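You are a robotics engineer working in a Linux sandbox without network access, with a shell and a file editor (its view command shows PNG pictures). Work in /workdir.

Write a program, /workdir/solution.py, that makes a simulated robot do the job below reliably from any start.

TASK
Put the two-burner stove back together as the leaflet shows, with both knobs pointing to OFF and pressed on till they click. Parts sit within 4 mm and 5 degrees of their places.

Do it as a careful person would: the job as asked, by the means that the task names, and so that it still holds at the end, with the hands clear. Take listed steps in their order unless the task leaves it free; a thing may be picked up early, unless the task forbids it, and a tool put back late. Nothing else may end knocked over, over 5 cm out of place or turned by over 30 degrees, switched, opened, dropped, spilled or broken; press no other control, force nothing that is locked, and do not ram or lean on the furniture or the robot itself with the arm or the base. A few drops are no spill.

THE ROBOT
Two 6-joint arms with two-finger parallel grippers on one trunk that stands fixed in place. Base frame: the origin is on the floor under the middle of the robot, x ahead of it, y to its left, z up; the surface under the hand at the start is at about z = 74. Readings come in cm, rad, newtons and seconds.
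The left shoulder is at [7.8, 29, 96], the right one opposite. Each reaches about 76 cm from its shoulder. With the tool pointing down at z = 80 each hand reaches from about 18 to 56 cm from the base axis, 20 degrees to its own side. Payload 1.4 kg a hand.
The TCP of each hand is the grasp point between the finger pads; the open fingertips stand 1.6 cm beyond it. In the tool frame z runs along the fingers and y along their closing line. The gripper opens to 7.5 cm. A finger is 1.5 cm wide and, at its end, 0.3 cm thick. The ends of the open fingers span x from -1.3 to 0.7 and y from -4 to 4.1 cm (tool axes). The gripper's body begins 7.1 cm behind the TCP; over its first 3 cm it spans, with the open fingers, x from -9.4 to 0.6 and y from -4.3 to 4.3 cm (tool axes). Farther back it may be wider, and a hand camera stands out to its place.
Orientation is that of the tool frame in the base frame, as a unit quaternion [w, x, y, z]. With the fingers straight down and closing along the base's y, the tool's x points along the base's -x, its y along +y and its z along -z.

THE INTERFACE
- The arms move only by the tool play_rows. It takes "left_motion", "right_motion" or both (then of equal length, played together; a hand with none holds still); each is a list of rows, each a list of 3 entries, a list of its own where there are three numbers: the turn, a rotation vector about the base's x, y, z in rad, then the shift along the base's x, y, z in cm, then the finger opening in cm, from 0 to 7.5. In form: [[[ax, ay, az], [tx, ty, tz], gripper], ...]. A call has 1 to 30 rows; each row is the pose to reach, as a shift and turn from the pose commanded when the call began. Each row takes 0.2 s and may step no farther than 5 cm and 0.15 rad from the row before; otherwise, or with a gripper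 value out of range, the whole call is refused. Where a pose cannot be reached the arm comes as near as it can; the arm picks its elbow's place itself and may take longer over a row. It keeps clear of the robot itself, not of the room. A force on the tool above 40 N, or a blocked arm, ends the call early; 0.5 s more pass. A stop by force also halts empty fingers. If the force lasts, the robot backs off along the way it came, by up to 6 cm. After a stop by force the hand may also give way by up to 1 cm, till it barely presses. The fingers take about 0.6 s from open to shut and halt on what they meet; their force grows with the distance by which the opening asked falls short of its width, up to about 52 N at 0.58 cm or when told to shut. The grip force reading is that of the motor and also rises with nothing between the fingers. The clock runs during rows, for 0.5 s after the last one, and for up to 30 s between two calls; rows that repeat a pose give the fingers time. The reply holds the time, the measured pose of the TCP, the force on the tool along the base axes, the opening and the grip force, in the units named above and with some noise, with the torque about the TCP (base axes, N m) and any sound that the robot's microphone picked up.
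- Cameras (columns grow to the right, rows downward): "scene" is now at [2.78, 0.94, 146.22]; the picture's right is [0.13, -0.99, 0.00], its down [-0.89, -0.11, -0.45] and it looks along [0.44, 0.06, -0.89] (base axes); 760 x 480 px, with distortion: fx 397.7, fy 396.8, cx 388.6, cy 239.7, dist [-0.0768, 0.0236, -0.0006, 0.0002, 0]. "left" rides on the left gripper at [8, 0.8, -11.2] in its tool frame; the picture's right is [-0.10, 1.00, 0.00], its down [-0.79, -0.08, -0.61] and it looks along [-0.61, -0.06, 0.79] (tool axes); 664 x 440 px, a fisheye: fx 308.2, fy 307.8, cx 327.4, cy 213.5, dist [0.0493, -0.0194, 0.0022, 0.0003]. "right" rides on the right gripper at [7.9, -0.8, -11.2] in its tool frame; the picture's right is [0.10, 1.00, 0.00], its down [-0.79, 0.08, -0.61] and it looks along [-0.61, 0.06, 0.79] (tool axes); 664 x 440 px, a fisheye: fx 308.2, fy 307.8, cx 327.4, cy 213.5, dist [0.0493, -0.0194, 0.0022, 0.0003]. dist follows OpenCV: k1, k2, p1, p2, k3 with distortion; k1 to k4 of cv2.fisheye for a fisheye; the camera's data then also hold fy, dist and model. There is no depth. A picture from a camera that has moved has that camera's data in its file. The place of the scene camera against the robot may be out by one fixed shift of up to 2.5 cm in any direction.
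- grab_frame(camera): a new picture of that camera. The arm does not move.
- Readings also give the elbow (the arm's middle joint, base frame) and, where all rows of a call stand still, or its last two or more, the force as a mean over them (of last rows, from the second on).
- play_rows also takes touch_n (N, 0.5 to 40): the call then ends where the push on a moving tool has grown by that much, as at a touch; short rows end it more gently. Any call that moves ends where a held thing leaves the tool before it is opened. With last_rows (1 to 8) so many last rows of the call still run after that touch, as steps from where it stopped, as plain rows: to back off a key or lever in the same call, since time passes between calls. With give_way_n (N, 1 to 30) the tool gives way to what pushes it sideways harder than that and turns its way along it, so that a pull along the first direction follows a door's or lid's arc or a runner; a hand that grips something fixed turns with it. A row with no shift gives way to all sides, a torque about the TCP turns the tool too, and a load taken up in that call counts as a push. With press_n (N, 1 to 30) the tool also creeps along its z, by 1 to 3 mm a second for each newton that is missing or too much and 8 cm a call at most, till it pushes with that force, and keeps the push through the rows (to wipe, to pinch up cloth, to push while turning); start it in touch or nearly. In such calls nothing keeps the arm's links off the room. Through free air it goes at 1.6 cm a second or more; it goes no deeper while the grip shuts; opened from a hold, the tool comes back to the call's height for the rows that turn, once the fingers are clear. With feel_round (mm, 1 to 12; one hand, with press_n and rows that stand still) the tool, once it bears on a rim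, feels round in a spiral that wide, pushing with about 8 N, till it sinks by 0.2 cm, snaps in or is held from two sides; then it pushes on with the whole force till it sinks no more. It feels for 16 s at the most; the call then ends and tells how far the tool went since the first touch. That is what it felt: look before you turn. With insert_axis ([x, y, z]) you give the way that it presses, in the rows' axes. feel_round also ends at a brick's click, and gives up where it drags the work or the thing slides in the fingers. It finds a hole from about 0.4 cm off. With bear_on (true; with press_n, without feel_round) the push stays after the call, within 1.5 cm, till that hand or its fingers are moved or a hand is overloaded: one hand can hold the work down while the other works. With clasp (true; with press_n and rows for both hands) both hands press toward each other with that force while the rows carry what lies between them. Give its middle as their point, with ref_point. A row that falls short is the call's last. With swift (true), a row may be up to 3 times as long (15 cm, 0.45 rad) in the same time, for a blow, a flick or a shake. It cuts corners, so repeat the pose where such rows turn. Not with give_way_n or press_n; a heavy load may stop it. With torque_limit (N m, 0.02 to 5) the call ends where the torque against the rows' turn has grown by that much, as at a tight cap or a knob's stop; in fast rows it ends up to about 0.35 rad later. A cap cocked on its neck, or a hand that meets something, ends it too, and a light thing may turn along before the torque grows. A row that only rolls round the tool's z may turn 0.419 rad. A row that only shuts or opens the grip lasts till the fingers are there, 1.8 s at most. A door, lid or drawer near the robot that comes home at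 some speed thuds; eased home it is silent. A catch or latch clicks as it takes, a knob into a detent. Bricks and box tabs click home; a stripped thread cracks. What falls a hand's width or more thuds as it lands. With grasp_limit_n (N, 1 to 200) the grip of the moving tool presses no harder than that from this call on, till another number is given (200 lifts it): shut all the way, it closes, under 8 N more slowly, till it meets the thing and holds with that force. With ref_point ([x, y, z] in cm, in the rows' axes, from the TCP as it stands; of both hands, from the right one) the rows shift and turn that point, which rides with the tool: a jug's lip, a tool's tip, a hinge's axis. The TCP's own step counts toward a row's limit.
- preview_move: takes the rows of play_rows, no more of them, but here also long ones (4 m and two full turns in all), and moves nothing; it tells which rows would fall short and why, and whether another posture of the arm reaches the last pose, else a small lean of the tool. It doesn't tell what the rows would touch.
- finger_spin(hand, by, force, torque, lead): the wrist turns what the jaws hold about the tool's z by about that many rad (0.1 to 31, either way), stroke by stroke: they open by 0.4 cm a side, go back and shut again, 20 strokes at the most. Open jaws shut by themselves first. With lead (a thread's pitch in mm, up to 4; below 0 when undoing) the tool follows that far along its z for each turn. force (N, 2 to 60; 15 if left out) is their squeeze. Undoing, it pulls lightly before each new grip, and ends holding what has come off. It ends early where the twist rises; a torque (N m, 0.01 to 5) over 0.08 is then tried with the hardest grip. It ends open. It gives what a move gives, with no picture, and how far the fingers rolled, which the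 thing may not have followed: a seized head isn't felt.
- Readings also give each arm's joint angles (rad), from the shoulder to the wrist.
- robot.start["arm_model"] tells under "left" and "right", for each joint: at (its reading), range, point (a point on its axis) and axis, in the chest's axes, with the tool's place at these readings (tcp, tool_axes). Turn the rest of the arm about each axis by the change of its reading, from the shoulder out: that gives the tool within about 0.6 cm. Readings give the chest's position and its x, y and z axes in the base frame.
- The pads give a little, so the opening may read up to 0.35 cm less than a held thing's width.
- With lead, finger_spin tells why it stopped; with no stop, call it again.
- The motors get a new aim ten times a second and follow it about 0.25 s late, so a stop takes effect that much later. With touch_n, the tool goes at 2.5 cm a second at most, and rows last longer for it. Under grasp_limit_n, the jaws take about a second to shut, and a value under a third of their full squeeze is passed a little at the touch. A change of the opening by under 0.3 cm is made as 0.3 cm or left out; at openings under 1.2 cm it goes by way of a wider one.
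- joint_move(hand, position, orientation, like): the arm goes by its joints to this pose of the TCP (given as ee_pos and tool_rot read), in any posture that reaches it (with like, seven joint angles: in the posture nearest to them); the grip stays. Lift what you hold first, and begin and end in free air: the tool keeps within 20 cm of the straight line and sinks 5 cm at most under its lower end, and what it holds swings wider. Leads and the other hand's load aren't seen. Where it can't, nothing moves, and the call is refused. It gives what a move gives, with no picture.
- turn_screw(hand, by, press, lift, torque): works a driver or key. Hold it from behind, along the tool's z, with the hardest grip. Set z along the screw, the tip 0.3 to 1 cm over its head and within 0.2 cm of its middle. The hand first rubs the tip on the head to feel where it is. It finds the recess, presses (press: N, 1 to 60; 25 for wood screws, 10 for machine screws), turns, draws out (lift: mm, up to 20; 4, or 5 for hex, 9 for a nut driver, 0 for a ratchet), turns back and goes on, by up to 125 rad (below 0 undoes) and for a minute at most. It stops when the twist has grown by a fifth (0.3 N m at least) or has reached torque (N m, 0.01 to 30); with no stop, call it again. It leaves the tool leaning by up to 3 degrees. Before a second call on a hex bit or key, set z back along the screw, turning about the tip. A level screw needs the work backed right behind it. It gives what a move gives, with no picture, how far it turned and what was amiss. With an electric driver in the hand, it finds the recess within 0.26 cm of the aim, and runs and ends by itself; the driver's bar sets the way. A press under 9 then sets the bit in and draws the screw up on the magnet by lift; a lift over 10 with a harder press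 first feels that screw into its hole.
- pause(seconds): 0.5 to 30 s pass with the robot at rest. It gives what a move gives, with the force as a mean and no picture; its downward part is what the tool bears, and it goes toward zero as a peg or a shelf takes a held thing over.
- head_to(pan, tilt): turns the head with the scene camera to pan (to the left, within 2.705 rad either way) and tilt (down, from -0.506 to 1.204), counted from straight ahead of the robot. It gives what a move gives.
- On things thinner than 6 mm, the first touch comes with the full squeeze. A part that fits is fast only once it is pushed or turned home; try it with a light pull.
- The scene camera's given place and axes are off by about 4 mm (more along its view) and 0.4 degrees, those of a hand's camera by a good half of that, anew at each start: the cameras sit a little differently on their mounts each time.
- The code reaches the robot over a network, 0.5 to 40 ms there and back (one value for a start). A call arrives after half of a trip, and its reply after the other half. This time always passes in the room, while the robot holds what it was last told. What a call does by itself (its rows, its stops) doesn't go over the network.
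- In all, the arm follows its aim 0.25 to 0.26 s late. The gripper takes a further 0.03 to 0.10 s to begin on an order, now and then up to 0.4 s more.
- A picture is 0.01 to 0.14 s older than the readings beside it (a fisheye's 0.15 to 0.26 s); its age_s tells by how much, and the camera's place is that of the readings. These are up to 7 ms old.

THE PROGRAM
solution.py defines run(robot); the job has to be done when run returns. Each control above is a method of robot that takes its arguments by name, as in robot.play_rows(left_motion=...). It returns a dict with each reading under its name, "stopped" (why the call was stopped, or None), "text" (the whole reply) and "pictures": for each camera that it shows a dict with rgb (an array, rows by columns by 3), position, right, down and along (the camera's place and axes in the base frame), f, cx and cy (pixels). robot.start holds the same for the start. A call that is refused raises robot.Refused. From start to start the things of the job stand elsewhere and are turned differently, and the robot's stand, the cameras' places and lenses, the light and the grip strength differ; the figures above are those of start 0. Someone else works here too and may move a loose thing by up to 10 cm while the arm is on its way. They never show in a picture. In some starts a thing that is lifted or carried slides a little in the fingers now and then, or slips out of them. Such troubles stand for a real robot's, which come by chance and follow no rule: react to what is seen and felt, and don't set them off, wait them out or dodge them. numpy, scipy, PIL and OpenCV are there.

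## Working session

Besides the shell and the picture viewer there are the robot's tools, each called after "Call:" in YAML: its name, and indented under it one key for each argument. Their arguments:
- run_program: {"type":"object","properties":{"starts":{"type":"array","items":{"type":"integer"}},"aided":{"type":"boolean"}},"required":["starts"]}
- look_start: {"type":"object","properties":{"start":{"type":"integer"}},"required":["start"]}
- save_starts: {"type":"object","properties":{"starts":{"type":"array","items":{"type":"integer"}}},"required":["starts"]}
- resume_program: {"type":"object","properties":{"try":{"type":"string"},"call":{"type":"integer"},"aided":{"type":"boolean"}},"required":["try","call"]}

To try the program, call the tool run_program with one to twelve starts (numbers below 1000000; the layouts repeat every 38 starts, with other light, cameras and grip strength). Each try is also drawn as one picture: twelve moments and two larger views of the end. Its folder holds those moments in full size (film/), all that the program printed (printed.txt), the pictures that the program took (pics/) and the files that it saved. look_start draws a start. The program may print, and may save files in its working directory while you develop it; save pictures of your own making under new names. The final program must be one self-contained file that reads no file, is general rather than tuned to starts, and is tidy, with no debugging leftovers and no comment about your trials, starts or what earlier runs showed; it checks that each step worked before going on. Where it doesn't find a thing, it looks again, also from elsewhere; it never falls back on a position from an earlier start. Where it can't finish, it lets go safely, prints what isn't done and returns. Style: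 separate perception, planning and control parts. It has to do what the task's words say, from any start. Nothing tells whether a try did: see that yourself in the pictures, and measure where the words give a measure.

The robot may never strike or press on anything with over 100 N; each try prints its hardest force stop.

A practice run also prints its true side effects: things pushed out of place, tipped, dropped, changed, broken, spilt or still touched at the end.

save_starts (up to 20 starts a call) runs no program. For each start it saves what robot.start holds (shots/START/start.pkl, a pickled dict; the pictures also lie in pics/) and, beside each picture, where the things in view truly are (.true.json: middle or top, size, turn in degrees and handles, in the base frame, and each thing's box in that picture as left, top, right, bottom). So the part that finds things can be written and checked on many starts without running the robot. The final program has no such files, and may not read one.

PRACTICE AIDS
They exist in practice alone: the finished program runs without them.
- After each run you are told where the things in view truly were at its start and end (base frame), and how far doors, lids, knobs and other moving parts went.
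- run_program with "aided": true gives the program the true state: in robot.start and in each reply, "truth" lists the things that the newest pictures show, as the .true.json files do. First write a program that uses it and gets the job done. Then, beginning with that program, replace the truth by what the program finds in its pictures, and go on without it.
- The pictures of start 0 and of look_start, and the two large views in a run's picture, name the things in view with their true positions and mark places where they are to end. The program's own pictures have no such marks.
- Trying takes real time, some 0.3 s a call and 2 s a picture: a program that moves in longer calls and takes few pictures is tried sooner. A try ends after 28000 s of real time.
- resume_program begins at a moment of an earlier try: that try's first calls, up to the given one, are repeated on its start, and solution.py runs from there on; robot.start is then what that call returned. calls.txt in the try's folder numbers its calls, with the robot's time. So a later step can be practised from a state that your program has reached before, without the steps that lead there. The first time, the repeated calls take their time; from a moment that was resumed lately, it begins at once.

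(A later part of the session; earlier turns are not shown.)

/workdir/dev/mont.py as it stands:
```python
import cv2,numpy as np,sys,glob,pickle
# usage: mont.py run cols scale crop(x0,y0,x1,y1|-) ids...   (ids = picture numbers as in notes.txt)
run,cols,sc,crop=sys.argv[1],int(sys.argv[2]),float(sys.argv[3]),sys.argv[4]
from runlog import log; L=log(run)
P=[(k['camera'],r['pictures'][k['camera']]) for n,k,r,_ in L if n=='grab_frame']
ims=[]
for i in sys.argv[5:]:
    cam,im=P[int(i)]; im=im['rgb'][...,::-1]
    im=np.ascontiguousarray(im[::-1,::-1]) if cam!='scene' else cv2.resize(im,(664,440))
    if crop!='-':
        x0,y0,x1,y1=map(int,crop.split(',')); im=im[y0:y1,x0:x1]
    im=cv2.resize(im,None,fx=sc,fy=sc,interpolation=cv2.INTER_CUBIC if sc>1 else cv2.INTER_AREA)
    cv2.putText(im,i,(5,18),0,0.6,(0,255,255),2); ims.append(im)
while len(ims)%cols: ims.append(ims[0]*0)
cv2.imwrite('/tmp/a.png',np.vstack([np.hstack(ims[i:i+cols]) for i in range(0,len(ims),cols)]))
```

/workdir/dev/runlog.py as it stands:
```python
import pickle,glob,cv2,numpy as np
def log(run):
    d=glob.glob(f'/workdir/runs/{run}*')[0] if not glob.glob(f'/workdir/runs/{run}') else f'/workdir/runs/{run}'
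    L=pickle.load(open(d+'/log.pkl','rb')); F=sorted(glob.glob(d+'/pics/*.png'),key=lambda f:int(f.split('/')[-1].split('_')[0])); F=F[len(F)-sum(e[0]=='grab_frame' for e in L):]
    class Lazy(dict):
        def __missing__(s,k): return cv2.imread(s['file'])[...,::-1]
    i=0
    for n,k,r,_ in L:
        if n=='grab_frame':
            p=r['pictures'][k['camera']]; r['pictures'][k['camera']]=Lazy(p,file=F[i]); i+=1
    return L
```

```bash
cd /workdir/dev; cat src/2_perception.py
```

```text
# ======================================================================================
# Perception
# ======================================================================================

GAMMA = 2.2
HELD_RIM_BIAS = 0.13        # seen from above between the fingers, a socket shows this much too far off
LEAST_SCORE = {PAN: 0.45, SUPPORT: 0.6, KNOB: 0.5, CAP["left"]: 0.5, CAP["right"]: 0.5}


def sample(image, pixels):
    u, v = pixels[..., 0].astype(np.float32), pixels[..., 1].astype(np.float32)
    return cv2.remap(image, u, v, cv2.INTER_LINEAR, borderMode=cv2.BORDER_REPLICATE)


class View:
    """One picture with its lens and the camera's pose."""

    def __init__(self, picture):
        rgb = picture["rgb"].astype(np.float32)
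        self.image = cv2.GaussianBlur(rgb, (0, 0), 0.7)
        self.light = cv2.GaussianBlur(255 * (rgb / 255) ** GAMMA, (0, 0), 0.6)
        self.focal = np.array([picture["f"], picture.get("fy", picture["f"])])
        self.centre = np.array([picture["cx"], picture["cy"]])
        self.distortion = np.array(picture.get("dist", np.zeros(5)), float)
        self.fisheye = picture.get("model") == "fisheye"
        axes = np.array([picture["right"], picture["down"], picture["along"]], float).T
        self.camera = pose(picture["position"], Rotation.from_matrix(axes).as_matrix())
        self.usable = np.zeros(rgb.shape[:2], np.uint8)
        self.usable[3:-3, 3:-3] = 1
        if self.fisheye:
            v, u = np.indices(self.usable.shape)
            self.usable[np.hypot(u - self.centre[0], v - self.centre[1]) > 1.07 * self.focal[0]] = 0

    @property
    def eye(self):
        return self.camera[:3, 3]

    def project(self, points):
        x, y, z = np.moveaxis((points - self.eye) @ self.camera[:3, :3], -1, 0)
        k = self.distortion
        if self.fisheye:
            radius = np.hypot(x, y) + 1e-9
            angle = np.arctan2(radius, z)
            scale = angle * np.polyval(np.r_[k[3::-1], 1], np.minimum(angle ** 2, 2.5)) / radius
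            return np.stack([x * scale, y * scale], -1) * self.focal + self.centre
        x, y = x / np.maximum(z, 1e-3), y / np.maximum(z, 1e-3)
        square = np.minimum(x * x + y * y, 2.5)
        scale = np.polyval([k[4], k[1], k[0], 1], square) + 2 * (k[2] * y + k[3] * x)
        return np.stack([x * scale + k[3] * square, y * scale + k[2] * square], -1) * self.focal + self.centre

    def shows(self, pixels):
        u, v = np.moveaxis(np.clip(np.round(pixels), 0, np.array(self.usable.shape[::-1]) - 1).astype(int), -1, 0)
        return self.usable[v, u] > 0

    def leave_out(self, corners, margin=4):
        """Ignore the part of the picture that a convex body covers."""
        rim = np.vstack([corners + (np.roll(corners, 1, 0) - corners) * share for share in (0, 0.33, 0.66)])
        hull = cv2.convexHull(self.project(rim).round().astype(np.int32))
        cv2.fillConvexPoly(self.usable, hull, 0)
        cv2.polylines(self.usable, [hull], True, 0, 2 * margin + 1)


@dataclass
class Sighting:
    pose: np.ndarray
    score: float = 0.0          # share of the visible outline that lies on edges in the picture
    seen: float = 0.0           # share of the outline that is visible
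    covariance: np.ndarray = None
    shading: float = 0.0        # the score of those edges alone whose darker side is known

    def merit(self):
        return self.score * min(1, 2 * self.seen)


def visible_outline(view, frame, bodies, blockers):
    """The visible outline of bodies, given as (shape, pose in frame), and its share of the whole."""
    placed = [(shape, frame @ local) for shape, local in bodies]
    pieces, total = [], 0.0
    for index, (shape, place) in enumerate(placed):
        rows = shape.outline(carried(inv(place), view.eye))
        points = carried(place, rows[:, :3])
        keep = view.shows(view.project(points))
        for other, other_place in placed[:index] + placed[index + 1:] + list(blockers):
            local, eye = carried(inv(other_place), points), carried(inv(other_place), view.eye)
            for solid in other.solids[:1] if other is STOVE else other.solids:
                keep &= ~solid.hides(local, eye, 0.1)
        local = bodies[index][1]
        total += rows[:, 10].sum()
        pieces.append(np.c_[carried(local, rows[:, :3]), rows[:, 3:6] @ local[:3, :3].T,
                            rows[:, 6:9] @ local[:3, :3].T, rows[:, 9:]][keep])
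    rows = np.vstack(pieces)
    return rows, rows[:, 10].sum() / total


def edges_near(view, rows, frame, reach):
    """Along each row's normal in the picture: where edges lie (px) and how clear they are."""
    pixels = view.project(carried(frame, rows[:, :3]))
    tangent = view.project(carried(frame, rows[:, :3] + 0.02 * rows[:, 3:6])) - pixels
    tangent /= norm(tangent, axis=1, keepdims=True) + 1e-9
    outward = view.project(carried(frame, rows[:, :3] + 0.02 * rows[:, 6:9])) - pixels
    normal = tangent[:, ::-1] * (1, -1)
    normal *= np.where((outward * normal).sum(1) < 0, -1, 1)[:, None]
    steps = np.arange(-reach - 3, reach + 4.0)
    across = pixels[:, None] + steps[:, None] * normal[:, None]
    profile = np.mean([sample(view.light, across + s * tangent[:, None]) for s in (-1, 0, 1)], axis=0)
    slope = (profile[:, 2:] - profile[:, :-2]) / 2
    size = np.sqrt((slope ** 2).mean(2))
    before, here, after = size[:, :-2], size[:, 1:-1], size[:, 2:]
    peak = (here >= before) & (here > after) & (slope[:, 1:-1].sum(2) * rows[:, 9, None] >= 0)
    offset = steps[2:-2] + np.where(peak, 0.5 * (before - after) / np.minimum(before - 2 * here + after, -1e-6), 0)
    grey = (profile[:, 2:-2].mean(2) / 255 + 1e-4) ** (1 / GAMMA)
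    contrast = here / (GAMMA * grey ** (GAMMA - 1)) / (7.6 * grey + 1.5)
    return pixels, normal, offset, np.where(peak & (contrast > 0.5), contrast ** 2 / (1 + contrast ** 2), 0)


def fit(view, bodies, guess, doubt, blockers=(), pivot=None, reaches=(8, 5, 3, 2, 2), start=None):
    """Move rigidly joined bodies from a guessed pose till their outline lies on the picture's edges.

    doubt is the guess's covariance: three turns about the pivot, then three shifts.
    """
    pivot = guess[:3, 3] if pivot is None else pivot
    prior, frame = inv(doubt), guess if start is None else start
    step = np.r_[turn_of(frame @ inv(guess)), carried(frame @ inv(guess), pivot) - pivot]
    for reach in reaches:
        rows, seen = visible_outline(view, frame, bodies, blockers)
        if len(rows) < 10:
            return Sighting(guess)
        origin, normal, offset, clarity = edges_near(view, rows, frame, reach)
        for width in reach * np.array([0.6, 0.45, 0.35]):
            points = carried(frame, rows[:, :3])
            pixels = view.project(points)
            by_shift = np.stack([((view.project(points + 0.01 * axis) - pixels) * normal).sum(1) / 0.01
                                 for axis in np.eye(3)], 1)
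            jacobian = np.c_[np.cross(points - pivot - step[3:], by_shift), by_shift]
            misses = offset - ((pixels - origin) * normal).sum(1)[:, None]
            matches = clarity * np.exp(-0.5 * (misses / width) ** 2)
            best = np.arange(len(rows)), matches.argmax(1)
            weight = matches[best] * rows[:, 10]
            weighted = jacobian.T * weight / (2 * width) ** 2
            information = weighted @ jacobian + prior
            step = step + np.linalg.solve(information, weighted @ misses[best] - prior @ step)
            frame = pose(pivot + step[3:], turn(step[:3])) @ pose(-pivot) @ guess
    shaded = rows[:, 9] != 0
    shading = weight[shaded].sum() / max(shaded.sum(), 1)
    return Sighting(frame, weight.sum() / rows[:, 10].sum(), seen, inv(information), shading)


def fit_from_around(view, bodies, guess, doubt, blockers=(), pivot=None, enough=0.7, sizes=(1,)):
    """Like fit, but also from starts to each side of the guess, unless one is good enough."""
    pivot = guess[:3, 3] if pivot is None else pivot
    best, steps = Sighting(guess), np.linalg.cholesky(doubt).T
    for step in np.vstack([np.zeros(6)] + [sign * size * steps for size in sizes for sign in (1, -1)]):
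        start = pose(pivot + step[3:], turn(step[:3])) @ pose(-pivot) @ guess
        sighting = fit(view, bodies, start, doubt, blockers, pivot, (12, 8, 5, 3, 2, 2))
        best = max(best, sighting, key=lambda option: option.score)
        if best.score > enough:
            break
    return fit(view, bodies, guess, doubt, blockers, pivot, (2, 2), best.pose) if best.score else best


def spread(lean, yaw, shift, rise):
    """A covariance from how far a pose may be out, in degrees and cm."""
    return np.diag([lean * DEG, lean * DEG, yaw * DEG, shift, shift, rise]) ** 2


def alone(shape):
    return [(shape, np.eye(4))]


class TopView:
    """The picture laid onto level planes over a patch of the table, for a search by templates."""

    def __init__(self, view, centre, half, cell):
        self.view, self.cell, self.planes = view, cell, {}
        self.layer = 0.2 if view.fisheye else 0.7       # a low camera needs the planes closer together
        self.grid = np.stack(np.meshgrid(*(c + np.arange(-h, h, cell) for c, h in zip(centre, half)),
                                         indexing="ij"), -1)

    def edges(self, height):
        """Edge direction, as cosine and sine of the doubled angle, weighted by clarity."""
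        if height not in self.planes:
            pixels = self.view.project(np.dstack([self.grid, np.full(self.grid.shape[:2], height)]))
            top = sample(self.view.image, pixels)
            dx, dy = cv2.Sobel(top, -1, 0, 1) / 8, cv2.Sobel(top, -1, 1, 0) / 8
            usable = cv2.erode(self.view.shows(pixels).astype(np.uint8), np.ones((3, 3), np.uint8))
            scale = usable / ((dx * dx + dy * dy).mean(2) + (0.03 * top.mean(2) + 1.5) ** 2)
            self.planes[height] = (dx * dx - dy * dy).mean(2) * scale, (2 * dx * dy).mean(2) * scale
        return self.planes[height]

    def match(self, rows, floor, yaw):
        """How well the level edges among the rows match with their origin at each cell."""
        rows = rows[np.abs(rows[:, 5]) < 0.5]
        rotation, layers = turn(UP * yaw), np.round((floor + rows[:, 2]) / self.layer)
        cells = np.round((rows[:, :3] @ rotation.T)[:, :2] / self.cell).astype(int)
        tangent = rows[:, 3:6] @ rotation.T
        angle, size, score = 2 * np.arctan2(tangent[:, 0], -tangent[:, 1]), np.abs(cells).max(0), 0
        for layer in np.unique(layers):
            share = rows[:, 10] * (layers == layer) / rows[:, 10].sum()
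            for plane, wave in zip(self.edges(self.layer * layer), (np.cos, np.sin)):
                kernel = np.zeros(2 * size + 1, np.float32)
                np.add.at(kernel, tuple((cells + size).T), wave(angle) * share)
                score = score + cv2.filter2D(plane, -1, kernel, borderType=cv2.BORDER_CONSTANT)
        return score

    def candidates(self, shape, floor, yaws, count):
        """The upright poses of a shape that match best, as (match, pose)."""
        rows = shape.outline(UP * 100)
        scores = np.array([self.match(rows, floor, yaw) for yaw in yaws])
        best, found, clear = scores.max(0), [], int(1.5 / self.cell)
        for _ in range(count):
            i, j = np.unravel_index(best.argmax(), best.shape)
            found.append((best[i, j], upright(np.r_[self.grid[i, j], floor], yaws[scores[:, i, j].argmax()])))
            cv2.circle(best, (int(j), int(i)), clear, -1, -1)
        return found


def surface_colour(view, shape, frame):
    """The middling colour of a round part's top, or None if too little of it shows."""
    height = {PAN: 0.1, KNOB: 0.72}.get(shape, shape.height - 0.2)
    points = np.vstack([circle(height, shape.radius * share) for share in (0.5, 0.7)])[:, :3]
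    pixels = view.project(carried(frame, points))
    pixels = pixels[view.shows(pixels)]
    return np.median(sample(view.image, pixels[None])[0], axis=0) + 1 if len(pixels) > 5 else None


def colour_mismatch(view, shape, frame, grey=None):
    """How unlike its kind a small part's colour is; grey is a drip pan's colour to the same camera."""
    if shape in (PAN, SUPPORT):
        return 0.0
    colour = surface_colour(view, shape, frame)
    if colour is None or ((colour[0] - colour[2]) / colour.sum() > 0.14) != (shape.colour is BRASS):
        return 2.0
    if grey is None:
        return 0.0
    miss = np.log(colour / grey / shape.colour)
    return norm(miss - miss.mean()) * (0.4 if shape.colour is BRASS else 1) + max(abs(miss.mean()) - 0.25, 0)


def trial_yaws(shape):
    return np.arange(0, shape.period, (4 if shape is SUPPORT else 15) * DEG) if shape.period else np.zeros(1)


def find_stove_from_hand(view, expected):
    """The stove in a hand camera's picture while that camera's pose may be out by several degrees."""
    given, found = view.camera, []
    for lean in product((-3 * DEG, 0, 3 * DEG), repeat=2):
        view.camera = nudged(given, np.r_[lean, 0, 0, 0, 0])
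        top = TopView(view, expected[:2, 3], STOVE.HALF + 9, 0.3)
        yaws = yaw_of(expected) + np.arange(-6, 7, 1.5) * DEG
        found += [(match, given @ inv(view.camera) @ guess)
                  for match, guess in top.candidates(STOVE, expected[2, 3], yaws, 1)]
    view.camera = given
    found.sort(key=lambda candidate: -candidate[0])
    return max((fit(view, alone(STOVE), guess, spread(3, 2, 1, 2), reaches=(14, 10, 7, 5, 3, 2, 2))
                for _, guess in found[:5]), key=lambda sighting: sighting.score)


def find_stove_from_above(view):
    """The stove in the scene camera's picture."""
    top = TopView(view, (45, 0), (40, 50), 0.35)
    found = [candidate for height in (78, 80, 82)
             for candidate in top.candidates(STOVE, height, np.arange(-16, 17, 2) * DEG, 2)]
    found.sort(key=lambda candidate: -candidate[0])
    return max((fit(view, alone(STOVE), guess, spread(0.4, 2, 1, 2)) for _, guess in found[:3]),
               key=lambda sighting: sighting.score)


def find_leaflet(view, stove):
    stand = raised(stove, LEAFLET.STAND - STOVE.HEIGHT)
    guesses = [stand @ upright((x, y, 0), yaw * DEG) for x, y, yaw in product(range(15, 28, 2), (-3, 3), (-6, 0, 6))]
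    return max((fit(view, alone(LEAFLET), guess, spread(0.1, 3, 2, 0.1), [(STOVE, stove)], reaches=(12, 6, 3, 2))
                for guess in guesses), key=lambda sighting: sighting.score).pose


def find_trays(view, stove):
    """The poses of the trays that show to either side of the stove."""
    for sign in SIDE.values():
        top = TopView(view, stove[:2, 3] + (3, 43 * sign), (34, 30), 0.35)
        guesses = top.candidates(TRAY, stove[2, 3] - STOVE.HEIGHT, np.arange(-16, 17, 2) * DEG, 2)
        tray = max((fit(view, alone(TRAY), guess, spread(0.2, 3, 1, 0.1), [(STOVE, stove)]) for _, guess in guesses),
                   key=Sighting.merit)
        if tray.score > 0.5:
            yield levelled(tray.pose)


@dataclass(eq=False)
class Part:
    name: str
    shape: object
    side: str                   # of the burner or stem that it belongs to
    seat: np.ndarray            # its place in the stove's frame
    plunge: float               # how far it sinks into or round what takes it
    base: "Part" = None         # the part that it rests on
    pose: np.ndarray = None     # where it was last seen; None if unknown or in a hand
    home: bool = False          # it was felt or heard to go all the way down at its seat
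    seated: bool = False        # and was seen to stay there
    upset: bool = False         # something went wrong with it, so it may lie either way up


def parts_in_order():
    """The twelve parts, step by step as the leaflet shows them."""
    stacks = []
    for side, size in (("left", "large"), ("right", "small")):
        def on_burner(height):
            return pose(np.r_[STOVE.BURNER[side], height])
        cup = Part(f"{size} burner cup", CUP[side], side, on_burner(0.23), 0.95)
        ring = Part(f"{size} flame ring", RING[side], side, on_burner(1.67), 0.6, cup)
        stacks.append([Part(f"{side} drip pan", PAN, side, on_burner(0), 1.2), cup, ring,
                       Part(f"{size} burner cap", CAP[side], side, on_burner(2.85), 0.45, ring),
                       Part(f"{side} pan support", SUPPORT, side, on_burner(0), 1.2),
                       Part(f"{side} knob", KNOB, side, pose(np.r_[STOVE.STEM[side], 0.18]), 1.2)])
    return [part for step in zip(*stacks) for part in step]


@dataclass
class World:
    """What is known of the table, in the frame of the scene camera's first picture, levelled."""
    stove: np.ndarray
    fixtures: list = field(default_factory=list)        # (shape, pose) of trays and leaflet
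    parts: list = field(default_factory=parts_in_order)
    misses: list = field(default_factory=list)          # (shape, pose) that a close look didn't bear out
    grey: np.ndarray = None                             # a drip pan's colour to the scene camera, off the stove

    def floor_at(self, point):
        """The height of the stove's top, a tray's floor or the table under a point."""
        def covers(shape, frame):
            return (np.abs(carried(inv(frame), np.r_[point[:2], 0])[:2]) < shape.HALF).all()
        if covers(STOVE, self.stove):
            return self.stove[2, 3]
        on_tray = any(covers(shape, frame) for shape, frame in self.fixtures if shape is TRAY)
        return self.stove[2, 3] - STOVE.HEIGHT + TRAY.FLOOR * on_tray

    def on_burner(self, frame):
        return any(apart(self.stove @ pose(np.r_[burner, 0]), frame) < 2.5 for burner in STOVE.BURNER.values())

    def things(self, without=None):
        return [(STOVE, self.stove)] + [(part.shape, part.pose) for part in self.parts
                                        if part.pose is not None and part is not without]

    def assembly(self, without=None):
        """The stove and what sits on it, in the stove's frame."""
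        return alone(STOVE) + [(part.shape, inv(self.stove) @ part.pose) for part in self.parts
                               if part.seated and part is not without]

    def move_stove(self, frame):
        for part in self.parts:
            if part.seated:
                part.pose = frame @ inv(self.stove) @ part.pose
        self.stove = frame

    def place_for(self, part):
        """Where a part is to go, in the stove's frame: midway between its seat and what it rests on."""
        place = part.seat.copy()
        if part.base is not None:
            place[:2, 3] += 0.6 * (inv(self.stove) @ part.base.pose - part.base.seat)[:2, 3]
        return place

    def rivals(self, part, frame):
        """The other parts that are believed to be where this one shows."""
        return [other for other in self.parts if other.pose is not None and other is not part
                and apart(other.pose, frame) < (1.0 if other.seated and other.shape is not part.shape else 3.0)]

    def has_seated_along(self, eye, point):
        """Whether the line of sight to a point passes through the middle of a seated part's top."""
        sight = (point - eye) / norm(point - eye)
        return any(norm(np.cross(carried(part.pose, UP * part.shape.height) - eye, sight)) < 0.6
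                   for part in self.parts if part.seated and isinstance(part.shape, (Socket, Cap)))

    def is_free_for(self, part, frame, beyond_doubt=False):
        """Whether a sighting could be this part, rather than a print on the leaflet or another thing."""
        for shape, place in self.fixtures:
            x, y, _ = carried(inv(place), frame[:3, 3])
            if shape is LEAFLET and x > 0 and abs(y) < LEAFLET.HALF + 0.2 * x:
                return False
        return all(beyond_doubt and not other.seated for other in self.rivals(part, frame))


def spots_in(view, top, world, parts, last):
    """The places where any of the parts may show in a scene picture, each as {shape: (worth, pose)}."""
    floors = (world.stove[2, 3] - STOVE.HEIGHT + TRAY.FLOOR, world.stove[2, 3])
    spots = []
    for shape in dict.fromkeys(part.shape for part in parts):
        known = [last[part] for part in parts if part.shape is shape and part in last]
        guesses = [guess for floor in floors for _, guess in top.candidates(shape, floor, trial_yaws(shape), 12)
                   if abs(world.floor_at(guess[:3, 3]) - floor) < 1 and not world.on_burner(guess)]
        for guess in known + [guess for guess in guesses if world.is_free_for(parts[0], guess)]:
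            sighting = fit(view, alone(shape), guess, spread(2, 8, 0.4, 0.2), reaches=(3, 2, 2))
            worth = (sighting.score - LEAST_SCORE.get(shape, 0.3)
                     + 0.08 * any(apart(frame, sighting.pose) < 1.5 for frame in known)
                     - 0.2 * sum(other is shape and apart(frame, sighting.pose) < 2 for other, frame in world.misses)
                     - 0.5 * colour_mismatch(view, shape, sighting.pose, world.grey))
            if worth > 0:
                spot = next((spot for spot in spots for _, frame in spot.values()
                             if apart(frame, sighting.pose) < max(shape.radius, 3)), None)
                if spot is None:
                    spots.append(spot := {})
                if worth > spot.get(shape, (0,))[0]:
                    spot[shape] = worth, sighting.pose
    return spots


def survey(view, world, wanted):
    """Look for the wanted parts in a scene picture. One that doesn't show elsewhere keeps its last pose."""
    top = TopView(view, world.stove[:2, 3] + (6, 0), (44, 78), 0.2)
    last = {part: part.pose for part in wanted if part.pose is not None}
    for part in wanted:
        part.pose = None
    for group in ([PAN], [SUPPORT], [*RING.values(), *CAP.values(), *CUP.values(), KNOB]):
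        parts = [part for part in wanted if part.shape in group]
        spots = spots_in(view, top, world, parts, last)
        worths = np.zeros((len(parts), len(spots)))
        for (i, part), (j, spot) in product(enumerate(parts), enumerate(spots)):
            if part.shape in spot:
                worth, frame = spot[part.shape]
                worths[i, j] = 1 + worth - 1e-4 * apart(last.get(part, world.stove @ part.seat), frame)
        for i, j in zip(*linear_sum_assignment(worths, maximize=True)):
            if worths[i, j] > 0:
                frame = spots[j][parts[i].shape][1]
                note("survey", parts[i].name, frame[:2, 3], worths[i, j] - 1, np.sort(worths[i])[::-1][:4] - 1)
                parts[i].pose = upright(np.r_[frame[:2, 3], world.floor_at(frame[:3, 3])], yaw_of(frame))
        if world.grey is None:
            greys = [surface_colour(view, PAN, part.pose) for part in parts
                     if part.shape is PAN and part.pose is not None]
            world.grey = np.mean(greys, axis=0) if greys and all(grey is not None for grey in greys) else None
    for part, frame in last.items():
        if part.pose is None or apart(part.pose, frame) < 1.5:
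            part.pose = frame


def as_it_lies(frame):
    """A part's pose, levelled unless it clearly leans."""
    return frame if lean_of(frame) > 4.5 * DEG else levelled(frame)


def find_part(view, world, part, around, half=13):
    """A part's pose within half of a point in a hand camera's picture, or None. Notes which way up it lies."""
    shapes = {part.shape, OTHER_WAY_UP.get(part.shape, part.shape)} if part.upset else {part.shape}
    found = {shape: seen for shape in shapes if (seen := search(view, world, part, shape, around, half)) is not None}
    if not found:
        return None
    part.shape = min(found, key=lambda shape: norm(found[shape][:3, 3] - around) - 2 * isinstance(shape, Overturned))
    seen = found[part.shape]
    if norm(seen[:3, 3] - around) > 1.2:
        for other in world.rivals(part, seen):
            other.pose = None
    return as_it_lies(seen)


def search(view, world, part, shape, around, half):
    """The pose in which a shape shows that could be this part, or None."""
    blockers = world.things(without=part)
    top, table = TopView(view, around[:2], np.full(2, half + shape.radius), 0.15), world.stove[2, 3] - STOVE.HEIGHT
    near, everywhere = around[2] + np.array([0, 0.7, -0.6]), table + np.array([0.3, 1.5, 6.2, 7.2, 8.2])
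    last = upright(around) if part.pose is None else part.pose
    leaning = [last] + [nudged(levelled(last), np.r_[axis * 20 * DEG, 0.5 * UP])
                        for axis in (AHEAD, -AHEAD, ACROSS, -ACROSS)]
    for floors, lean, starts in ((near, 4, []), (near, 15, leaning), (everywhere, 4, [])):
        doubt = spread(lean, 8, 0.6, 0.5)
        guesses = [guess for floor in floors for _, guess in top.candidates(shape, floor, trial_yaws(shape), 3)]
        sightings = [fit(view, alone(shape), guess, doubt, blockers) for guess in guesses]
        sightings += [fit(view, alone(shape), start, doubt, blockers, reaches=(16, 12, 8, 5, 3, 2, 2))
                      for start in starts]
        for sighting in sorted(sightings, key=Sighting.merit, reverse=True)[:4]:
            sighting = fit_from_around(view, alone(shape), sighting.pose, doubt, blockers, enough=0.55)
            point = sighting.pose[:3, 3]
            note("  candidate", part.name, type(shape).__name__, point, sighting.score, sighting.seen, lean_of(sighting.pose) / DEG, sighting.shading)
            edge_on = sighting.pose[:3, 2] @ (view.eye - point) < 0.25 * norm(view.eye - point)
            if convincing(view, shape, sighting) and not edge_on and -1.2 < point[2] - world.floor_at(point) < 4.5:
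                if norm(point - around) < 1.2 or (
                        sighting.merit() > LEAST_SCORE.get(shape, 0.45) + 0.13
                        and world.is_free_for(part, sighting.pose, beyond_doubt=sighting.score > 0.7)
                        and not world.has_seated_along(view.eye, carried(sighting.pose, UP * shape.height))):
                    return sighting.pose
    return None


def convincing(view, shape, sighting):
    return (sighting.score > LEAST_SCORE.get(shape, 0.45) and sighting.seen > 0.3
            and (sighting.shading > 0.5 or not isinstance(shape, Overturned))
            and colour_mismatch(view, shape, sighting.pose) < 0.5)


def follow_part(view, shape, expected, doubt, blockers):
    """A part close to where it is expected; None if it isn't there."""
    sighting = fit_from_around(view, alone(shape), expected, doubt, blockers, sizes=(1, 2))
    note("  follow", type(shape).__name__, gap(expected, sighting.pose) * KK, sighting.score, sighting.seen)
    return sighting.pose if convincing(view, shape, sighting) else None


def follow_held(view, shape, expected, doubt, tool):
    """A held part's pose: the expected one if it shows only faintly, None if it doesn't show."""
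    sight = (expected[:3, 3] - view.eye) / norm(expected[:3, 3] - view.eye)
    bias = pose(np.r_[sight[:2] / norm(sight[:2]), 0] * -sight[2] * HELD_RIM_BIAS * isinstance(shape, Socket))
    sighting = fit_from_around(view, alone(shape), bias @ expected, doubt, pivot=tool[:3, 3], sizes=(1, 2))
    note("  follow", type(shape).__name__, gap(bias @ expected, sighting.pose) * KK, sighting.score, sighting.seen)
    if convincing(view, shape, sighting):
        return inv(bias) @ sighting.pose
    return expected if sighting.score > 0.67 * LEAST_SCORE.get(shape, 0.45) else None


def see_seated(view, world, part):
    """A part's pose if a hand camera's picture agrees with its being in its seat, else None."""
    seat = world.stove @ part.seat
    seen = follow_part(view, part.shape, seat, spread(3, 3, 0.3, 0.05), world.things(without=part))
    if seen is None:
        return None
    miss = gap(seat, seen)
    note("  seat", part.name, miss * KK)
    askew = part.shape.period and abs(miss[2]) > 4 * DEG
    return seen if norm(miss[3:5]) < 0.38 and norm(miss[:2]) < 4.5 * DEG and not askew else None


def shows_in_place(view, world, part):
    """Whether a scene picture shows a part where it is known to be."""
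    blockers = world.things(without=part)
    sighting = fit(view, alone(part.shape), part.pose, spread(2, 3, 0.3, 0.05), blockers, reaches=(3, 2, 2))
    note("  final", part.name, sighting.score, sighting.seen, gap(part.pose, sighting.pose) * KK)
    return sighting.score > 0.3 and apart(sighting.pose, part.pose) < 0.6
```

```bash
cd /workdir/dev; python mont.py 034_start170 2 1 - 29 33 37 41; cat ../runs/034_start170/printed.txt | head -30
```

```text
Stopped: the right hand's camera doesn't find the stove. Not in place: left drip pan, right drip pan, large burner cup, small burner cup, large flame ring, small flame ring, large burner cap, small burner cap, left pan support, right pan support, left knob, right knobTraceback (most recent call last):
  File "/workdir/dev/mont.py", line 8, in <module>
    cam,im=P[int(i)]; im=im['rgb'][...,::-1]
           ~^^^^^^^^
IndexError: list index out of range
```

View /tmp/a.png

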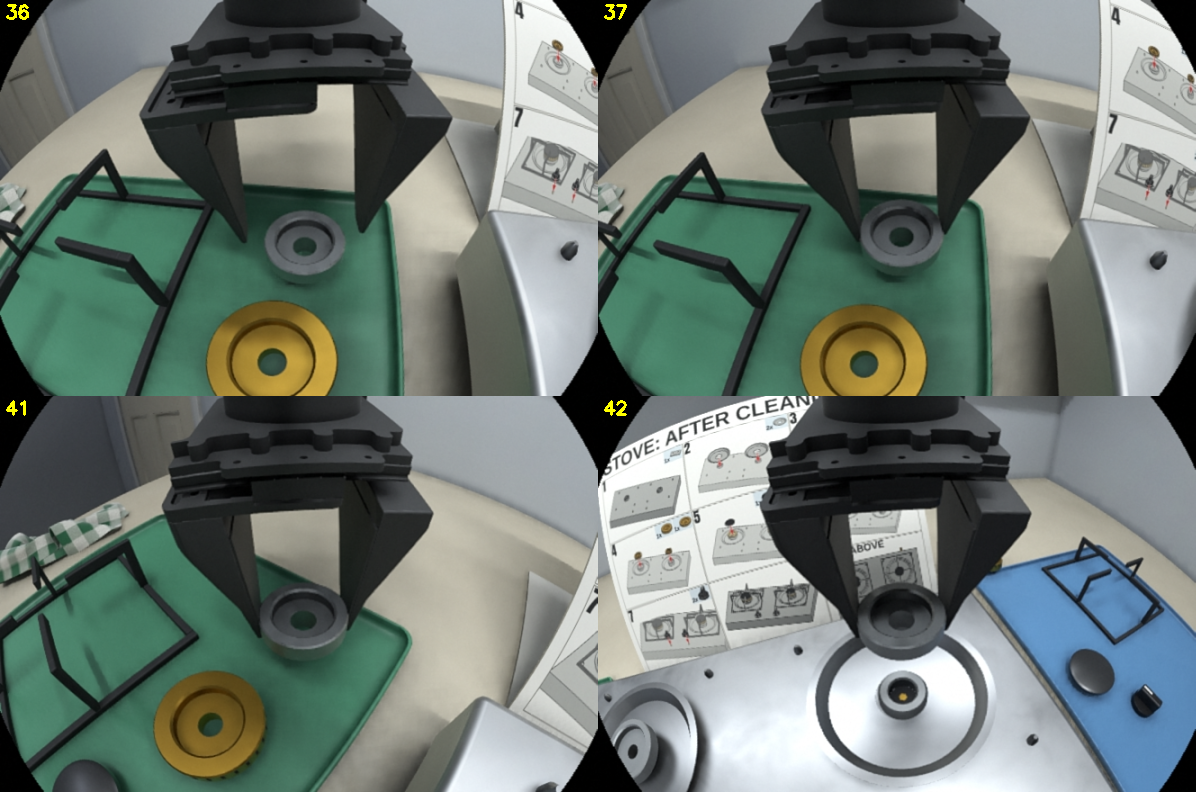

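```bash
cd /workdir/dev; cat mont.py; python mont.py 034_start170 2 1 - 5 6 7 8
```

```text
import cv2,numpy as np,sys,glob,pickle
# usage: mont.py run cols scale crop(x0,y0,x1,y1|-) ids...   (ids = picture numbers as in notes.txt)
run,cols,sc,crop=sys.argv[1],int(sys.argv[2]),float(sys.argv[3]),sys.argv[4]
from runlog import log; L=log(run)
P=[(k['camera'],r['pictures'][k['camera']]) for n,k,r,_ in L if n=='grab_frame']
ims=[]
for i in sys.argv[5:]:
    cam,im=P[int(i)]; im=im['rgb'][...,::-1]
    im=np.ascontiguousarray(im[::-1,::-1]) if cam!='scene' else cv2.resize(im,(664,440))
    if crop!='-':
        x0,y0,x1,y1=map(int,crop.split(',')); im=im[y0:y1,x0:x1]
    im=cv2.resize(im,None,fx=sc,fy=sc,interpolation=cv2.INTER_CUBIC if sc>1 else cv2.INTER_AREA)
    cv2.putText(im,i,(5,18),0,0.6,(0,255,255),2); ims.append(im)
while len(ims)%cols: ims.append(ims[0]*0)
cv2.imwrite('/tmp/a.png',np.vstack([np.hstack(ims[i:i+cols]) for i in range(0,len(ims),cols)]))
```

View /tmp/a.png

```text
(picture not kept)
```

```bash
cd /workdir/dev; cat src/3_arm.py; cat upto.py; cat harness.py
```

```text
# ======================================================================================
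# Planning: the arm
# ======================================================================================

SHOULDER_OFFSET, UPPER_ARM, FOREARM, ELBOW_BEND, WRIST, HAND, HAND_OFFSET = 2.0, 26.4, 25.22, 0.2406, 7.4, 16.65, 4.35
LEAST_BEND = 0.32           # a straighter elbow adds hardly any reach and upsets the force reading
TRUNK_ZONE = 24.0           # nearer than this to the arm's base, the hand may meet the trunk
JOINT_LOW = np.array([-2.583, -1.536, ELBOW_BEND + LEAST_BEND, -1.536, 0.035, -2.059])
JOINT_HIGH = np.array([2.583, 2.059, 3.054, 1.536, 3.107, 2.059])
CONCESSIONS = sorted(product(np.arange(14) * 0.05, np.arange(-30, 31) * 0.5), key=lambda way: 40 * way[0] + abs(way[1]))


def arm_base(hand):
    return np.array([6.0, 30.0 * SIDE[hand], 96.0])


def bearing(hand, point):
    offset = point[:2] - arm_base(hand)[:2]
    return np.arctan2(offset[1], offset[0])


def tool_rotation(yaw, tilt=0.0, roll=0.0):
    """Fingers down, then tilted forward about their closing line, then yawed; roll is about the fingers."""
    return turn(UP * yaw) @ turn(-ACROSS * tilt) @ np.diag([-1.0, 1, -1]) @ turn(UP * roll)


def solve_arm(hand, tool):
    """The joint angles for a tool pose, and each joint's axis and a point on it."""
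    x, z = tool[:3, 0], tool[:3, 2]
    wrist = tool[:3, 3] - HAND * z - HAND_OFFSET * x
    swing = bearing(hand, wrist)
    out, normal = np.array([np.cos(swing), np.sin(swing), 0]), np.array([-np.sin(swing), np.cos(swing), 0])
    pitch = np.arctan2(z @ out, z[2]) % (2 * np.pi)
    link = out * np.sin(pitch) + UP * np.cos(pitch)
    shoulder, forearm_end = arm_base(hand) + SHOULDER_OFFSET * out, wrist - WRIST * link
    span = forearm_end - shoulder
    bend = np.arccos(np.clip((span @ span - UPPER_ARM ** 2 - FOREARM ** 2) / (2 * UPPER_ARM * FOREARM), -1, 1))
    lift = np.arctan2(span @ out, span[2]) - np.arctan2(FOREARM * np.sin(bend), UPPER_ARM + FOREARM * np.cos(bend))
    elbow, hinge = shoulder + UPPER_ARM * (out * np.sin(lift) + UP * np.cos(lift)), np.cross(normal, link)
    angles = np.array([swing, lift, bend + ELBOW_BEND, pitch - lift - bend - ELBOW_BEND,
                       np.pi / 2 + np.arcsin(np.clip(z @ normal, -1, 1)),
                       np.arctan2(x @ np.cross(z, hinge), x @ hinge)])
    return (angles, np.array([UP, normal, normal, normal, -hinge, z]),
            np.array([arm_base(hand), shoulder, elbow, forearm_end, wrist, wrist]))


def joint_margin(hand, tool):
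    """How far the joint nearest to its limit is from it; not above 0 where the pose is out of reach."""
    angles = solve_arm(hand, tool)[0]
    return min((angles - JOINT_LOW).min(), (JOINT_HIGH - angles).min())


def within_reach(hand, tool):
    """A pose shifted along the arm and tipped outward as little as keeps the joints off their limits."""
    outward = turn(UP * bearing(hand, tool[:3, 3])) @ AHEAD
    room = max(apart(tool, pose(arm_base(hand))) - TRUNK_ZONE, 0)
    options = (nudged(tool, np.r_[np.cross(outward, UP) * tip, outward * shift])
               for tip, shift in CONCESSIONS if -shift <= room)
    return next((option for option in options if joint_margin(hand, option) > 0.08), tool)


def in_the_open(hand, tool):
    """A pose with the fingers down, near the tool but clear of the table, the trunk and the leaflet."""
    spot = np.clip(tool[:3, 3], (32, -60, 95), (45, 60, 105))
    return within_reach(hand, pose(spot, tool_rotation(bearing(hand, spot))))


def weight_torques(axes, points, tool):
    """Roughly what the arm's own weight puts on each joint, in N m."""
    loads = [(points[2], 1.2, 2), (points[3], 1.0, 3), (points[4], 0.4, 5), (carried(tool, -10 * UP), 0.9, 6)]
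    return sum(0.0981 * mass * (axes * np.cross(UP, place - points)).sum(1) * (np.arange(6) < joints)
               for place, mass, joints in loads)


class Calibration:
    """Relates the pose that an arm reads to the pose where its tool truly is, by a Kalman filter.

    The unknowns are six joint offsets, how far each joint gives under load, a turn and a shift of
    the tool on the wrist, the same against the room, and the same near the newest sighting only.
    """
    PRIOR = np.r_[np.array([0.55, 0.2, 0.3, 2.5, 1.7, 2.6]) * DEG, np.array([0.01, 0.01, 0.03, 0.07, 0.14, 0.01]) * DEG,
                  np.repeat([0.15 * DEG, 0.15, 0.5 * DEG, 1.1, 0.2 * DEG, 0.12], 3)]
    USUAL_GIVE = np.array([0, 0.05, 0, 0.5, 0.41, 0]) * DEG
    USUAL_TORQUES = np.array([0, 9.65, 4.97, -0.38, 0, 0])

    def __init__(self, hand):
        self.hand, self.sighted_at = hand, np.eye(4)
        self.errors, self.covariance = np.r_[np.zeros(6), self.USUAL_GIVE, np.zeros(18)], np.diag(self.PRIOR ** 2)

    def influence(self, reading):
        _, axes, points = solve_arm(self.hand, reading)
        joints = np.c_[axes, np.cross(axes, reading[:3, 3] - points)].T
        return np.c_[joints, joints * (weight_torques(axes, points, reading) - self.USUAL_TORQUES),
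                     np.kron(np.eye(2), reading[:3, :3]), np.eye(6), np.eye(6)]

    def lasting(self, reading):
        """For each unknown, the share of it that still holds at this reading."""
        step = gap(self.sighted_at, reading)
        return np.r_[np.ones(24), np.full(6, 0.96 * np.exp(-(norm(step[:3]) / 0.7) ** 2 - (norm(step[3:]) / 22) ** 2))]

    @property
    def base(self):
        """The robot's base frame in the room."""
        return pose(self.errors[21:24])

    def error_at(self, reading):
        return self.influence(reading) @ (self.lasting(reading) * self.errors)

    def covariance_at(self, reading):
        lasting = self.lasting(reading)
        return np.outer(lasting, lasting) * self.covariance + np.diag((1 - lasting ** 2) * self.PRIOR ** 2)

    def true_pose(self, reading):
        return nudged(reading, self.error_at(reading))

    def doubt(self, reading):
        """The covariance of true_pose."""
        influence = self.influence(reading)
        return influence @ self.covariance_at(reading) @ influence.T

    def reading_for(self, true):
        reading = true
        for _ in range(3):
            reading = nudged(true, -self.error_at(reading))
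        return reading

    def learn(self, reading, true, doubt_left):
        """Take in a pose that was fitted to a picture, beginning with true_pose and its doubt."""
        covariance, doubt = self.covariance_at(reading), self.doubt(reading)
        gain = covariance @ self.influence(reading).T @ inv(doubt)
        self.errors = self.lasting(reading) * self.errors + gain @ (gap(reading, true) - self.error_at(reading))
        self.covariance, self.sighted_at = covariance - gain @ (doubt - doubt_left) @ gain.T, reading


"""upto.py run call: replay a try up to a call and pickle the world and calibrations as plain data."""
import sys,pickle,types,os,numpy as np
from runlog import log
run,upto=sys.argv[1],int(sys.argv[2])
d=f'/workdir/runs/{run}'; L=log(run); m=types.ModuleType('m'); sys.modules['m']=m
exec(compile(open(d+'/solution.py').read(),'old','exec'),m.__dict__)
class R:
    i=0; Refused=RuntimeError
    start=pickle.load(open(f"/workdir/shots/{run.split('start')[1]}/start.pkl",'rb'))
    def __getattr__(s,n):
        def f(**k):
            if R.i>=upto or L[R.i][0]!=n: raise KeyboardInterrupt(f'stop at {R.i}')
            R.i+=1; return L[R.i-1][2]
        return f
job=m.Job(R()); S=[]
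nl=m.Planner.next_leg
def next_leg(pl,part):
    w=pl.world
    S.append(dict(call=R.i,name=part.name,stove=w.stove.copy(),fixtures=[('TRAY' if s is m.TRAY else 'LEAFLET',p) for s,p in w.fixtures],parts={p.name:(None if p.pose is None else p.pose.copy(),p.seated) for p in w.parts},
      cal={h:(c.errors.copy(),c.covariance.copy(),c.sighted_at.copy()) for h,c in pl.calibrations.items()}))
    return nl(pl,part)
m.Planner.next_leg=next_leg
try: job.run()
except BaseException as e: print(repr(e))
pickle.dump(S,open(d+'/plans.pkl','wb'))

# ---------------- HARNESS ----------------
def restore(job, run_name, call):
    S = pickle.load(open(f'/workdir/runs/{run_name}/plans.pkl', 'rb'))
    s = [x for x in S if x['call'] == call][0]
    w = job.world = World(s['stove']); w.fixtures = [(globals()[n], p) for n, p in s['fixtures']]
    for p in w.parts: p.pose, p.seated = s['parts'][p.name]; p.home = p.seated
    for h, arm in job.arms.items():
        c = arm.calibration; c.errors, c.covariance, c.sighted_at = s['cal'][h]
        arm.look(calibrate_mount=True)
    job.planner = Planner(w, {h: a.calibration for h, a in job.arms.items()})
    return {p.name: p for p in w.parts}
```

```bash
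cd /workdir/dev; sed -n 1,124p src/6_task.py; cat runlog.py; ls; ls ../shots | wc -l
```

```text
# ======================================================================================
# The task
# ======================================================================================

TRIAL_OFFSETS = np.array([(0, 0), (0, 0), (0, 0), (0.2, 0), (-0.2, 0), (0, 0.2), (0, -0.2)])
ATTEMPTS = 20
# For the left hand, over the stove: x, y, height, and yaw and tilt in degrees.
VIEWPOINTS = (-8, 12, 14, -15, 0), (-5, 6, 11, -10, 20), (-6, 16, 11, -75, 0), (-8, 6, 11, 25, 0)


class Unfinished(Exception):
    """The job can't be taken any further."""


@dataclass
class Load:
    part: Part
    leg: Leg
    held: np.ndarray            # the part's pose in the tool's frame
    origin: np.ndarray          # where it can be put back

    @property
    def grasp(self):
        return self.leg.grasp


def facing_like(shape, frame, wanted):
    """A part's pose, turned about its own axis as near to a wanted yaw as its symmetry allows."""
    miss = wrapped(yaw_of(wanted) - yaw_of(frame))
    return frame @ upright((0, 0, 0), miss - (wrapped(miss, shape.period) if shape.period else 0))


class Job:
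    def __init__(self, robot):
        self.link = Link(robot)
        self.arms = {hand: Arm(self.link, hand) for hand in SIDE}
        self.world = self.planner = self.working = self.load = None

    def run(self):
        for arm in self.arms.values():
            self.park(arm)
        self.map_table()
        for hand in SIDE:
            self.calibrate(self.take_turn(hand))
        for part in self.world.parts:
            self.install(part)
        for part in self.doubtful_parts():
            part.seated = False
            self.install(part)

    # ---- getting about

    def park(self, arm):
        """Lift a hand and swing it aside, out of the other's way and the scene camera's view."""
        spot = np.array([13, 48 * SIDE[arm.hand], 99])
        end = pose(spot, tool_rotation(bearing(arm.hand, spot)))
        for height in (95, 99, 103, 99):
            with suppress(Setback):
                arm.play(sum(arch(arm.hand, arm.reading, end, height), []))
                return
            with suppress(Setback):
                arm.play([in_the_open(arm.hand, arm.reading)], pace=0.5)
        raise Unfinished(f"the {arm.hand} arm is blocked")

    def take_turn(self, hand):
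        if self.working not in (None, hand):
            self.park(self.arms[self.working])
        self.working = hand
        return self.arms.get(hand)

    def travel(self, arm, end):
        points, load = gripper_points(arm.opening, arm.opening), self.load if arm.hand == self.working else None
        if load is not None:
            points = np.vstack([points, carried(load.held, underside_points(load.part.shape))])
        aims = self.planner.path(arm.hand, arm.tool, end, points)
        if aims is None:
            raise Setback("no clear way for the hand")
        arm.play(aims, pace=1.0 if load is None else 0.7)

    # ---- looking from above

    def scene_view(self, pan):
        self.take_turn(None)
        self.link.call("head_to", pan=pan, tilt=1.0)
        return self.link.view("scene")

    def map_table(self):
        for pan in (0.0, 0.25, -0.25):
            view = self.scene_view(pan)
            stove = find_stove_from_above(view)
            if stove.score > 0.5:
                break
        else:
            raise Unfinished("the stove isn't in sight")
        world = self.world = World(levelled(stove.pose))
        view.camera = world.stove @ inv(stove.pose) @ view.camera
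        world.fixtures = [(TRAY, frame) for frame in find_trays(view, world.stove)]
        world.fixtures.append((LEAFLET, find_leaflet(view, world.stove)))
        survey(view, world, world.parts)
        self.planner = Planner(world, {hand: arm.calibration for hand, arm in self.arms.items()})

    def placed_scene_view(self, pan):
        """A scene picture whose camera is placed by the stove, unless the stove itself has moved."""
        view, world = self.scene_view(pan), self.world
        stove = fit(view, world.assembly(), world.stove, spread(0.4, 0.4, 0.5, 0.5))
        note("scene", pan, stove.score, gap(world.stove, stove.pose) * KK)
        if stove.score > 0.4:
            view.camera = world.stove @ inv(stove.pose) @ view.camera
        elif (stove := find_stove_from_above(view)).score > 0.45:
            world.move_stove(upright(np.r_[stove.pose[:2, 3], world.stove[2, 3]], yaw_of(stove.pose)))
        return view

    def look_over_table(self, pan=0.0):
        view = self.placed_scene_view(pan)
        survey(view, self.world, [part for part in self.world.parts if not part.seated and not part.home])

    def doubtful_parts(self):
        """Those uppermost parts that the scene camera doesn't show in their places."""
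        view, world = self.placed_scene_view(0.0), self.world
        covered = [part.base for part in world.parts]
        return [part for part in world.parts if part not in covered and not shows_in_place(view, world, part)]

    # ---- looking from a hand

import pickle,glob,cv2,numpy as np
def log(run):
    d=glob.glob(f'/workdir/runs/{run}*')[0] if not glob.glob(f'/workdir/runs/{run}') else f'/workdir/runs/{run}'
    L=pickle.load(open(d+'/log.pkl','rb')); F=sorted(glob.glob(d+'/pics/*.png'),key=lambda f:int(f.split('/')[-1].split('_')[0])); F=F[len(F)-sum(e[0]=='grab_frame' for e in L):]
    class Lazy(dict):
        def __missing__(s,k): return cv2.imread(s['file'])[...,::-1]
    i=0
    for n,k,r,_ in L:
        if n=='grab_frame':
            p=r['pictures'][k['camera']]; r['pictures'][k['camera']]=Lazy(p,file=F[i]); i+=1
    return L
PG.pkl
PG2.pkl
ba.py
base.py
bias.py
build.sh
cam.py
cases.py
data.py
e1.py
e2.py
e3.py
e4.py
e5.py
e6.py
e7.py
e8.py
ed.py
exp1.py
exp2.py
exp3.py
exp4.py
exp5.py
exp6.py
final.py
final.sh
final_err.py
findtest.py
fingerba.py
fit.py
harness.py
kin.py
mont.py
n.sh
partba.py
parts.py
pathtest.py
planload.py
r.sh
replay.py
runlog.py
s.sh
slips.py
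sol.py
sol_syn.py
spig.py
spig2.py
src
src_v1
src_v10
src_v2
src_v3
src_v4
src_v5
src_v6
src_v7
src_v8
src_v9
surv.py
synth.py
t1.py
t2.py
t3.py
t4.py
tab.py
tail.py
truthworld.py
upto.py
waytest.py
50
```

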